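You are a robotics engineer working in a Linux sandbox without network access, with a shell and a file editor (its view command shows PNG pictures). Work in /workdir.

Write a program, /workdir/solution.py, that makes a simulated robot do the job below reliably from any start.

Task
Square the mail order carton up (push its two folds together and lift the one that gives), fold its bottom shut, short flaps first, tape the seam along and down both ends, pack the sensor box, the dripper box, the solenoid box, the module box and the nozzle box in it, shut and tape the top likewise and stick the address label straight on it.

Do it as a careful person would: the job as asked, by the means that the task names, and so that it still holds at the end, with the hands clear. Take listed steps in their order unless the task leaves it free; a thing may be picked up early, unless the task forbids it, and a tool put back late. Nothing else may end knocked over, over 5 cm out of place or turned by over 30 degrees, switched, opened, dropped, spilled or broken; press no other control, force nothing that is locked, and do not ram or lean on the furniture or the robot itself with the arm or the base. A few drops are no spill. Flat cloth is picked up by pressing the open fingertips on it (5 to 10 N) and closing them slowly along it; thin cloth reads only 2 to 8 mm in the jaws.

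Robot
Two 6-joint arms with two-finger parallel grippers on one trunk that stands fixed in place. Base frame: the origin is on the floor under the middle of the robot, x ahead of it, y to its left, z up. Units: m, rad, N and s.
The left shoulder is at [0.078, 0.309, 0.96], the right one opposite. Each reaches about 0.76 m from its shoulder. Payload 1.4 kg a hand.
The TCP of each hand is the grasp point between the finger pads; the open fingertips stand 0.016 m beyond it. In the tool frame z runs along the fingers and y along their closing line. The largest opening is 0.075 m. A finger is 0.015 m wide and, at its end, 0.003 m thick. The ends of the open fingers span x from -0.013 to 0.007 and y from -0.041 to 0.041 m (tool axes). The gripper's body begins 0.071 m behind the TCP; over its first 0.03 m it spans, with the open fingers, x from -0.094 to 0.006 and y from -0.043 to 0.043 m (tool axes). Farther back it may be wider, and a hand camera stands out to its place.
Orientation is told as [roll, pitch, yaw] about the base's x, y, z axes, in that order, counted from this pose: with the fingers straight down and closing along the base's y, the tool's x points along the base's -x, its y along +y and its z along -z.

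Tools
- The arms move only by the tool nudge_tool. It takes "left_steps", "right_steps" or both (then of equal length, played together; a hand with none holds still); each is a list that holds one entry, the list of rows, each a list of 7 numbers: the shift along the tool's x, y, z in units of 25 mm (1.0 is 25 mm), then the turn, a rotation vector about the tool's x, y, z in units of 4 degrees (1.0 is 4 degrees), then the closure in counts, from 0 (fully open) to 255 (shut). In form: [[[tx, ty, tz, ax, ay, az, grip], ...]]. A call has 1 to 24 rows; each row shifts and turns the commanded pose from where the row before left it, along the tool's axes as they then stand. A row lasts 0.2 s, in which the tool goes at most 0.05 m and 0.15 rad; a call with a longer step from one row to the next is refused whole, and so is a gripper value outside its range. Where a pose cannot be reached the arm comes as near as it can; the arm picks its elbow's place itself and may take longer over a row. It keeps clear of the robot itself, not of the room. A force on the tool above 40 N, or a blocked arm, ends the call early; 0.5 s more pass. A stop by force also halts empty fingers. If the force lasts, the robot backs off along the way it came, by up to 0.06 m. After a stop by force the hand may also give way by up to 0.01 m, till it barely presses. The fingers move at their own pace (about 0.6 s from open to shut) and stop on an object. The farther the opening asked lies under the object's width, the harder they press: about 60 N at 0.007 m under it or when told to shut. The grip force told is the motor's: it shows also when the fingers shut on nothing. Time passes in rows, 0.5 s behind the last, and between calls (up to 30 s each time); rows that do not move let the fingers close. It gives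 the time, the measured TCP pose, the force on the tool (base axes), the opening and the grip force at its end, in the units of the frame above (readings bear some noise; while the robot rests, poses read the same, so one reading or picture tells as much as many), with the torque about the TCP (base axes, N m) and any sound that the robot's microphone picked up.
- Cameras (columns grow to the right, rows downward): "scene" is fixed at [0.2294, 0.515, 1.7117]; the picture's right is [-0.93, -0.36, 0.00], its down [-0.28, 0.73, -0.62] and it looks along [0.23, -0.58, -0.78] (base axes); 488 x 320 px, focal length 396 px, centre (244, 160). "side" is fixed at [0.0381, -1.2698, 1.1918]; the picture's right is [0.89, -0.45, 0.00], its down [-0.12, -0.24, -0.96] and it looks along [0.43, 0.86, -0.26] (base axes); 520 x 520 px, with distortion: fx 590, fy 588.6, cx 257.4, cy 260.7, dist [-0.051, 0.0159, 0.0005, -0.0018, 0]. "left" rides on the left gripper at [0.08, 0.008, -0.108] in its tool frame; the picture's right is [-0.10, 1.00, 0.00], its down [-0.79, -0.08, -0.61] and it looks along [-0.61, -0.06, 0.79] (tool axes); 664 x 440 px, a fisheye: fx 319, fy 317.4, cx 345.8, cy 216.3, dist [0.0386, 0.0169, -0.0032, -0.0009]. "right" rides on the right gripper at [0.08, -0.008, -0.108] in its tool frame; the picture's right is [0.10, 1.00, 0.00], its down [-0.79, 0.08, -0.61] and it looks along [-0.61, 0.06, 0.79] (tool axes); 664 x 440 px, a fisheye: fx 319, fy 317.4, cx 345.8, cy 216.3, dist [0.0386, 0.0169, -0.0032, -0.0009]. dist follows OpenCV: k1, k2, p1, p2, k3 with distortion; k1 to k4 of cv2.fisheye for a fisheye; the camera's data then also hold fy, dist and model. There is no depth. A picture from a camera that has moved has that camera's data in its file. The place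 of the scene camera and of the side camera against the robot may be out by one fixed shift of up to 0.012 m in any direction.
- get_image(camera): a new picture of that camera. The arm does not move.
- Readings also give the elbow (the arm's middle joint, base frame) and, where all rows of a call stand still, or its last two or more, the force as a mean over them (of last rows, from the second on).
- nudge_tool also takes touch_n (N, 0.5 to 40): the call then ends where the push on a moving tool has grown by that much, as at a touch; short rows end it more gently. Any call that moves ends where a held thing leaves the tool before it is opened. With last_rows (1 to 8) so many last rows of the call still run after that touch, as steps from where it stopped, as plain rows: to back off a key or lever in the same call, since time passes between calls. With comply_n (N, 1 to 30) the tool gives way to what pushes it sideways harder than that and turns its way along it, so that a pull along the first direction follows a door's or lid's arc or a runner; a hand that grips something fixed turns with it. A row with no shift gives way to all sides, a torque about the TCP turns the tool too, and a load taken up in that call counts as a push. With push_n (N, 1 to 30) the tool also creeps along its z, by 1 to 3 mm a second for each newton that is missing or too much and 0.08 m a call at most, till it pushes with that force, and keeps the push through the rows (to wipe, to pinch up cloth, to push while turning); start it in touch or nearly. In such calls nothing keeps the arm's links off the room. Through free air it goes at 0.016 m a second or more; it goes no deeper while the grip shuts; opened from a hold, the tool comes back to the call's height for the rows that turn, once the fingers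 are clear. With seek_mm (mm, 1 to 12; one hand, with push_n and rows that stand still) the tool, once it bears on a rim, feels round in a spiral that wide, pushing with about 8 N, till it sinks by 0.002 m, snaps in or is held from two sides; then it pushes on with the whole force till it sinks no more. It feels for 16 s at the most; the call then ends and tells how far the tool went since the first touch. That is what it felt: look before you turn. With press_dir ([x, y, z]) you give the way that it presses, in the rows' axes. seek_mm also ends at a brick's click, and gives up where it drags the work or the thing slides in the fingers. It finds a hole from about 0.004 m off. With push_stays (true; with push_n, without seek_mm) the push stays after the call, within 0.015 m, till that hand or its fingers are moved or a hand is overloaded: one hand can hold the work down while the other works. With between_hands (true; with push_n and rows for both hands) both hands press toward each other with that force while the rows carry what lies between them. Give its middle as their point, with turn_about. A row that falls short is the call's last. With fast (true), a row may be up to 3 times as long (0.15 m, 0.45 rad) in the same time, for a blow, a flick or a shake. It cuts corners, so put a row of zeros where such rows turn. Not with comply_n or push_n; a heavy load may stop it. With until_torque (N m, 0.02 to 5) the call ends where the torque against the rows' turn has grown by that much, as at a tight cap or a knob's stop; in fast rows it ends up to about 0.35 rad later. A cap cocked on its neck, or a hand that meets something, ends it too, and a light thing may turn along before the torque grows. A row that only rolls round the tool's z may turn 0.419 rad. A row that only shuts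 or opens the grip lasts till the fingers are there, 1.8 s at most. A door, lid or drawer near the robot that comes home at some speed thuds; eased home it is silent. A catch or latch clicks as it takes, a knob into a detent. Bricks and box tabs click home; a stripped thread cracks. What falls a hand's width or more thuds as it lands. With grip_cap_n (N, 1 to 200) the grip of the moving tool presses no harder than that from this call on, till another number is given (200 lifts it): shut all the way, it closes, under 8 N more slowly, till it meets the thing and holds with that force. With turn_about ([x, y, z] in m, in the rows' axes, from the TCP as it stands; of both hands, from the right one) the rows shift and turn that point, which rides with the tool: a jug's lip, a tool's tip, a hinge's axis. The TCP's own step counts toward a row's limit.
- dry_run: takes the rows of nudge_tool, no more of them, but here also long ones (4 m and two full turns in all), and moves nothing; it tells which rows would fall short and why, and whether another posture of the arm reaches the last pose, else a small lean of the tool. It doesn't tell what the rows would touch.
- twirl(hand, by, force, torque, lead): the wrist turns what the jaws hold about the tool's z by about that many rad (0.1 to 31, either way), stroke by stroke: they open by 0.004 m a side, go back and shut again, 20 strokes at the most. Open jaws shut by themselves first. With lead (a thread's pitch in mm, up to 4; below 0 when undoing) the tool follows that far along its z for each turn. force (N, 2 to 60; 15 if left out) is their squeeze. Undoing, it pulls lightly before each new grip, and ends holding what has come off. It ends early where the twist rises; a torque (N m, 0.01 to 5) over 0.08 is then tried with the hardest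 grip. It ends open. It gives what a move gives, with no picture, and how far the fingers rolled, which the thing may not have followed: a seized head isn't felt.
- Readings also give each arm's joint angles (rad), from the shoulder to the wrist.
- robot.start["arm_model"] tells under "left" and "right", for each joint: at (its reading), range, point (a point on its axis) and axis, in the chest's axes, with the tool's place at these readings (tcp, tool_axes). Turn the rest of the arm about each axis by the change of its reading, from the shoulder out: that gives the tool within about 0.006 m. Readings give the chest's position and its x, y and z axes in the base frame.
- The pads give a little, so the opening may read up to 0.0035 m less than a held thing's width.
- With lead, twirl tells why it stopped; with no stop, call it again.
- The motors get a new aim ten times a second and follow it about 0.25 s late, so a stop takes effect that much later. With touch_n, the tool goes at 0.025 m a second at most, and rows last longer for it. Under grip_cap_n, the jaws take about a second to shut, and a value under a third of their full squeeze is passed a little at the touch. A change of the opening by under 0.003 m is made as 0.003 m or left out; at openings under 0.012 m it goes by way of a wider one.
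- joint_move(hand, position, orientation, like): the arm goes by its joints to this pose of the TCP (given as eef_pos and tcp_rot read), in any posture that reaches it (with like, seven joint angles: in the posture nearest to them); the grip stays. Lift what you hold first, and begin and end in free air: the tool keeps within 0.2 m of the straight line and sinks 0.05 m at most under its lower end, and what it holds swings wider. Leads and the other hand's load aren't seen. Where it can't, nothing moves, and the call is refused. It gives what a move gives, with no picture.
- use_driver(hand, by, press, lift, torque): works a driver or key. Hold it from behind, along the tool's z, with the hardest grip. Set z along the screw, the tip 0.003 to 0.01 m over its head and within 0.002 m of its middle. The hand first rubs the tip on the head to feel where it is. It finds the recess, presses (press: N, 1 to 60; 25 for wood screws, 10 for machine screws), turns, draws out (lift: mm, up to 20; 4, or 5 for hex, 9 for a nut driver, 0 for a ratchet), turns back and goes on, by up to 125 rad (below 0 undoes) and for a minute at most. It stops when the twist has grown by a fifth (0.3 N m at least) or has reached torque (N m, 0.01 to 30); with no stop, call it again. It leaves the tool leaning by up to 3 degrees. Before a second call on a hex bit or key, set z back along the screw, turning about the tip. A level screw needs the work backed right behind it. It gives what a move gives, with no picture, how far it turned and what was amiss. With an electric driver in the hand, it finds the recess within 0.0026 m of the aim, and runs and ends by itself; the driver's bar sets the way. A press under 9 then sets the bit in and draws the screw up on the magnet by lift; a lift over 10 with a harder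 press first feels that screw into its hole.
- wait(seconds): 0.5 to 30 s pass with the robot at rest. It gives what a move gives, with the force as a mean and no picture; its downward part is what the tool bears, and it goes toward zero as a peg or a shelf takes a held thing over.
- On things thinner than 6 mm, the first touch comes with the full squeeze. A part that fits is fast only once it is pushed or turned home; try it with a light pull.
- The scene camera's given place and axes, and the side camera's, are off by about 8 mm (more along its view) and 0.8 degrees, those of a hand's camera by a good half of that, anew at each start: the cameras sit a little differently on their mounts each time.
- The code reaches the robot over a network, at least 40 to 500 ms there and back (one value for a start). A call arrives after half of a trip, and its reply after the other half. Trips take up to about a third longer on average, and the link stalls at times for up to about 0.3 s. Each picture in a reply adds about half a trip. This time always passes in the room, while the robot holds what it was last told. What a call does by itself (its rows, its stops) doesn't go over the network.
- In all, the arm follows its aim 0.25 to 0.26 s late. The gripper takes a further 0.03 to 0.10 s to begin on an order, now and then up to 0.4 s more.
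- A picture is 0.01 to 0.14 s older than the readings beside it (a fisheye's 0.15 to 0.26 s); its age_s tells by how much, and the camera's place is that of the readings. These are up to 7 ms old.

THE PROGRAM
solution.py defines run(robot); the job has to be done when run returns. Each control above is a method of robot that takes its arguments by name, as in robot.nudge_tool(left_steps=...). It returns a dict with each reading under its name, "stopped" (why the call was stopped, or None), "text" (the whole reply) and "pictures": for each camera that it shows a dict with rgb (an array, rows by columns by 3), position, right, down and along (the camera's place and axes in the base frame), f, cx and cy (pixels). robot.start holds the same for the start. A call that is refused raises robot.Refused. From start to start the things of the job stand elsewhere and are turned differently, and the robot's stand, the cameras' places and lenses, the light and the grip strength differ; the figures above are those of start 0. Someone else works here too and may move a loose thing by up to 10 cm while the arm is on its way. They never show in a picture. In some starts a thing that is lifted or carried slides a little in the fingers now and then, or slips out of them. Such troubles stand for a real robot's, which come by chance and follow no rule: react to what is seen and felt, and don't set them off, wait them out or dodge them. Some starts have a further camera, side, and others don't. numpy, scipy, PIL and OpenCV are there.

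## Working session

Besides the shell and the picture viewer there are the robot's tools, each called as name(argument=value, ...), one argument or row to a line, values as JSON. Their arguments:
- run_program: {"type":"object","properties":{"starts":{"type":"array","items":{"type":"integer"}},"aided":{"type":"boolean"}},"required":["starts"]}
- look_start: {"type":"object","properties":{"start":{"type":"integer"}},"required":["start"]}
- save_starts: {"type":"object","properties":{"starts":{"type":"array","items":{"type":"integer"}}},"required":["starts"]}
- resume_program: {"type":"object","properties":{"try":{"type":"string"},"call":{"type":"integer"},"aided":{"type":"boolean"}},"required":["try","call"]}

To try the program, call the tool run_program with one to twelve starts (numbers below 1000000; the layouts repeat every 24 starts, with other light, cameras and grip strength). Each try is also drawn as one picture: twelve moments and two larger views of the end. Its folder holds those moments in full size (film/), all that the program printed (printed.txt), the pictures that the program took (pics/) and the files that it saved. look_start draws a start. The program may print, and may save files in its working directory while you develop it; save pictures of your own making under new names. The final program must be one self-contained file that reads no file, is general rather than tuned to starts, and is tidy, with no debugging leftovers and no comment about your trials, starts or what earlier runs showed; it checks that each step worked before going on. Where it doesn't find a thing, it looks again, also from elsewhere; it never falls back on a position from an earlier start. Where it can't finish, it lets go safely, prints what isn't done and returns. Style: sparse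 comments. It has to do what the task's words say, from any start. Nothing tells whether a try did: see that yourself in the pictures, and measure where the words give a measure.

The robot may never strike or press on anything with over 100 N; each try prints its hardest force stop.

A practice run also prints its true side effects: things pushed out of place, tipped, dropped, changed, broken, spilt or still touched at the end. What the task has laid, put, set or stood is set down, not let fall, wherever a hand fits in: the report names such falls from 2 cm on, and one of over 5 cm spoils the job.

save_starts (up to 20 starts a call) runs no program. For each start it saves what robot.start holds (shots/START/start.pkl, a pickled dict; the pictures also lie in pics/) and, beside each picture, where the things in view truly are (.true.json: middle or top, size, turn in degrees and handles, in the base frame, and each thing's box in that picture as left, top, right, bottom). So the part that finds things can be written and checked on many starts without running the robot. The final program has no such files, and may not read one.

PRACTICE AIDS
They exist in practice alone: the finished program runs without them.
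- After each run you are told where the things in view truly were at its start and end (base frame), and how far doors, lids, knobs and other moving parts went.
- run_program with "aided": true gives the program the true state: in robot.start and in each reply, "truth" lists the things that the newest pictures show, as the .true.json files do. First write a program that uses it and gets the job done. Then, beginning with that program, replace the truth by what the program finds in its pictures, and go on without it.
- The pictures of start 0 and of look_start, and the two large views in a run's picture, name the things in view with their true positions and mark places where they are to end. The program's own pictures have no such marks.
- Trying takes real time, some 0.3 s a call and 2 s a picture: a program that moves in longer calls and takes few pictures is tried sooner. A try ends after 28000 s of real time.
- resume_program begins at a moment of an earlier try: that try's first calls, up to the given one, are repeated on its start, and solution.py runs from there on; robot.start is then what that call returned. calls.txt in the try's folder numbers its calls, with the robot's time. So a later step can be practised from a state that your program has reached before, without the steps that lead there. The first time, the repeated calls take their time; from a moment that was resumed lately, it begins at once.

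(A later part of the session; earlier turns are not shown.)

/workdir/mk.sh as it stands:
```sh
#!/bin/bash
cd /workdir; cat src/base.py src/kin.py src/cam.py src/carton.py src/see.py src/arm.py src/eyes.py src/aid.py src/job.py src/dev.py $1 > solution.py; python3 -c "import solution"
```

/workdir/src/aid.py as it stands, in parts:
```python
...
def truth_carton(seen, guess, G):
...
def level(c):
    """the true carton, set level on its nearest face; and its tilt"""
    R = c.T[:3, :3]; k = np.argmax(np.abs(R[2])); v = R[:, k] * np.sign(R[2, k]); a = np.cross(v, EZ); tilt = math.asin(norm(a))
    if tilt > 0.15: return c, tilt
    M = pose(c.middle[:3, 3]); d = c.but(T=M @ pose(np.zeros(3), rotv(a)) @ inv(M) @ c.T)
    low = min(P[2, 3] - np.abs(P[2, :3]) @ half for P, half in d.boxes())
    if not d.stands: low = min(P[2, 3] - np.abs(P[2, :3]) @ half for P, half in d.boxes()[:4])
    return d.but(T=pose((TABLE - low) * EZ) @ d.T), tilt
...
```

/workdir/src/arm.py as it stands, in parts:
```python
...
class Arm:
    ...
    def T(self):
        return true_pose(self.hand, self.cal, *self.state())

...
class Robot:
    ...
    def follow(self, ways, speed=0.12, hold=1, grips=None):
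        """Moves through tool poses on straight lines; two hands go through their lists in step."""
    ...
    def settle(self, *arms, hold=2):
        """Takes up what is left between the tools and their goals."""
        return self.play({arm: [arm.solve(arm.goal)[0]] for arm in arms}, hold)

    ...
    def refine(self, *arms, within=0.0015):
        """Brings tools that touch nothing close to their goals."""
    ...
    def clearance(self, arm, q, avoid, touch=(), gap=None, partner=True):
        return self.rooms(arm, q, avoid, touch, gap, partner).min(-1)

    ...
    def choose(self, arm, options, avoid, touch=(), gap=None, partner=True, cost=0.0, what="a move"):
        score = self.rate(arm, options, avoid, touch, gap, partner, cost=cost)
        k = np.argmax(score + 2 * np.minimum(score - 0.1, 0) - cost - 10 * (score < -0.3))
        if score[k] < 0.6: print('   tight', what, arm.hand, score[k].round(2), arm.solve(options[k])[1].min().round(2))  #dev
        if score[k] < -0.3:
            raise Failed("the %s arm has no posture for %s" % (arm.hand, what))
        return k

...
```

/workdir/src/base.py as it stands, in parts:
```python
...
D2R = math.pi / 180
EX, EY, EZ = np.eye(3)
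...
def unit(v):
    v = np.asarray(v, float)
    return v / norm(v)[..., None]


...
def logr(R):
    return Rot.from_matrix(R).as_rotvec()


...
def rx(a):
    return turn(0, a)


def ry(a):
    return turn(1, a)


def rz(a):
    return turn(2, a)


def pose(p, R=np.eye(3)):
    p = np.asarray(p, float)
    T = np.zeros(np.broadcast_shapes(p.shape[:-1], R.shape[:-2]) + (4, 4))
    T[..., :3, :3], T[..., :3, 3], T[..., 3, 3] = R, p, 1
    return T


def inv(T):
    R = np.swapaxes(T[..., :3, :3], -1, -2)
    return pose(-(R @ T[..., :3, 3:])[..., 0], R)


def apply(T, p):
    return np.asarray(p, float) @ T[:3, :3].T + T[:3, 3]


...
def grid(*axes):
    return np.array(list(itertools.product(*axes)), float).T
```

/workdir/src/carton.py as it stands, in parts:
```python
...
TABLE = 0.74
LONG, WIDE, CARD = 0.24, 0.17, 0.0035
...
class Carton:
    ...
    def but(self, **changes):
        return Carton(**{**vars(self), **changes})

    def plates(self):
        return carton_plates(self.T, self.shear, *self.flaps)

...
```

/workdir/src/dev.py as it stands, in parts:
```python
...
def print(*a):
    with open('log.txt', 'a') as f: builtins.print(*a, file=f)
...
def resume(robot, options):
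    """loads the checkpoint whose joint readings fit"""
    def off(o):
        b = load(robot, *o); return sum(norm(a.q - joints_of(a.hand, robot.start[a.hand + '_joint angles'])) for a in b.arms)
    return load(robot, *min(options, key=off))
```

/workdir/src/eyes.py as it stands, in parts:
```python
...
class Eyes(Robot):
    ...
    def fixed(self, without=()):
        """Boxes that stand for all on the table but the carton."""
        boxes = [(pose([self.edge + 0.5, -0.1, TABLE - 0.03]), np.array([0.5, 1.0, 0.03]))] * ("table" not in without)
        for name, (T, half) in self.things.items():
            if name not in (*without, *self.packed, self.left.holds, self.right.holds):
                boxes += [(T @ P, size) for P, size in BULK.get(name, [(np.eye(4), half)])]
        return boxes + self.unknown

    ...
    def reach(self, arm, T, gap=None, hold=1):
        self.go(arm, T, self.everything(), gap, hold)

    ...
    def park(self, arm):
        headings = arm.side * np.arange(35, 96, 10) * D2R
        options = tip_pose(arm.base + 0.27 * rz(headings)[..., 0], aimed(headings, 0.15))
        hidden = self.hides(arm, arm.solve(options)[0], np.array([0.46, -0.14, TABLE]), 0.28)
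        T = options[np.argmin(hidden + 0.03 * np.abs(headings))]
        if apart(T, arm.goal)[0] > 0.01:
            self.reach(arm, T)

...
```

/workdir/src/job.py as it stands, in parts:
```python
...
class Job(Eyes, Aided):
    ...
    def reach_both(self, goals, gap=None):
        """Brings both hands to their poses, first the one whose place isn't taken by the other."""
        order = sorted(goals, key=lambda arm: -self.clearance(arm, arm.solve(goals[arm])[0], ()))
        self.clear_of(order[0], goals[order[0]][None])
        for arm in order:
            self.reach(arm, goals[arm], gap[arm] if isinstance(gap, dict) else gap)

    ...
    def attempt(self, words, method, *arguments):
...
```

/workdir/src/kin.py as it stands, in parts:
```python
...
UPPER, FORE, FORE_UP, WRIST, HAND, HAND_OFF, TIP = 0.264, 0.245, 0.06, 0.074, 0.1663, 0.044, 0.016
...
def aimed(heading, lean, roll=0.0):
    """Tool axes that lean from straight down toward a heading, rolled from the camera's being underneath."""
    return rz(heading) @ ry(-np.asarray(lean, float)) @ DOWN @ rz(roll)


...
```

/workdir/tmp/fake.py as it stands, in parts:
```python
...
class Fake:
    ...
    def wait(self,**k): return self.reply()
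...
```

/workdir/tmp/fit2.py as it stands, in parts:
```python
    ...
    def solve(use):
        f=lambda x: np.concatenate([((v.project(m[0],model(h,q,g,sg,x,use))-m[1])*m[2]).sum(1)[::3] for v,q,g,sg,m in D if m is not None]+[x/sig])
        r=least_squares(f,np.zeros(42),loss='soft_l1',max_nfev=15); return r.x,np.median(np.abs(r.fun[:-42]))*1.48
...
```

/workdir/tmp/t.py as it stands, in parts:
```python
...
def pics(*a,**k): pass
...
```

View /workdir/tmp/o.png

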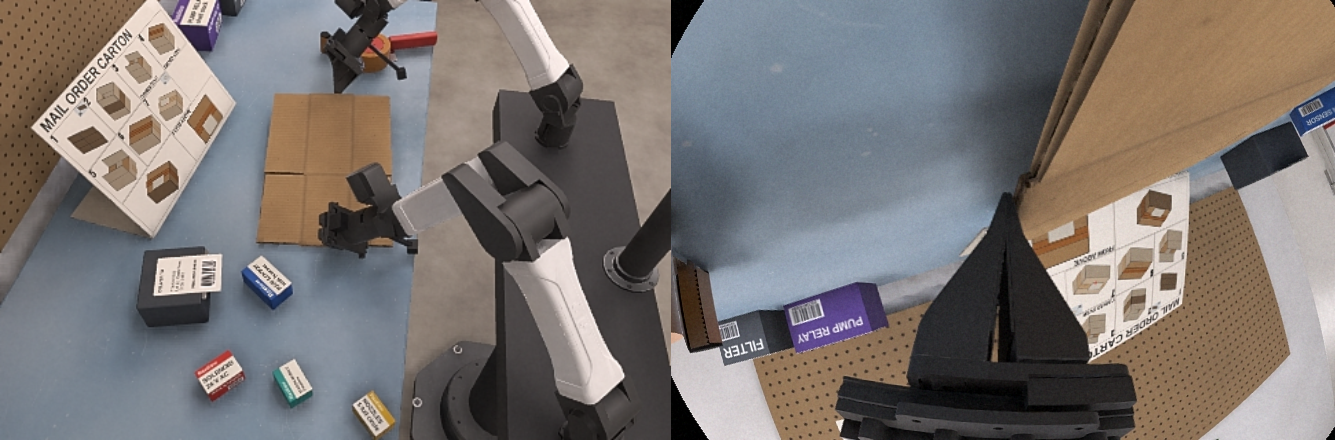

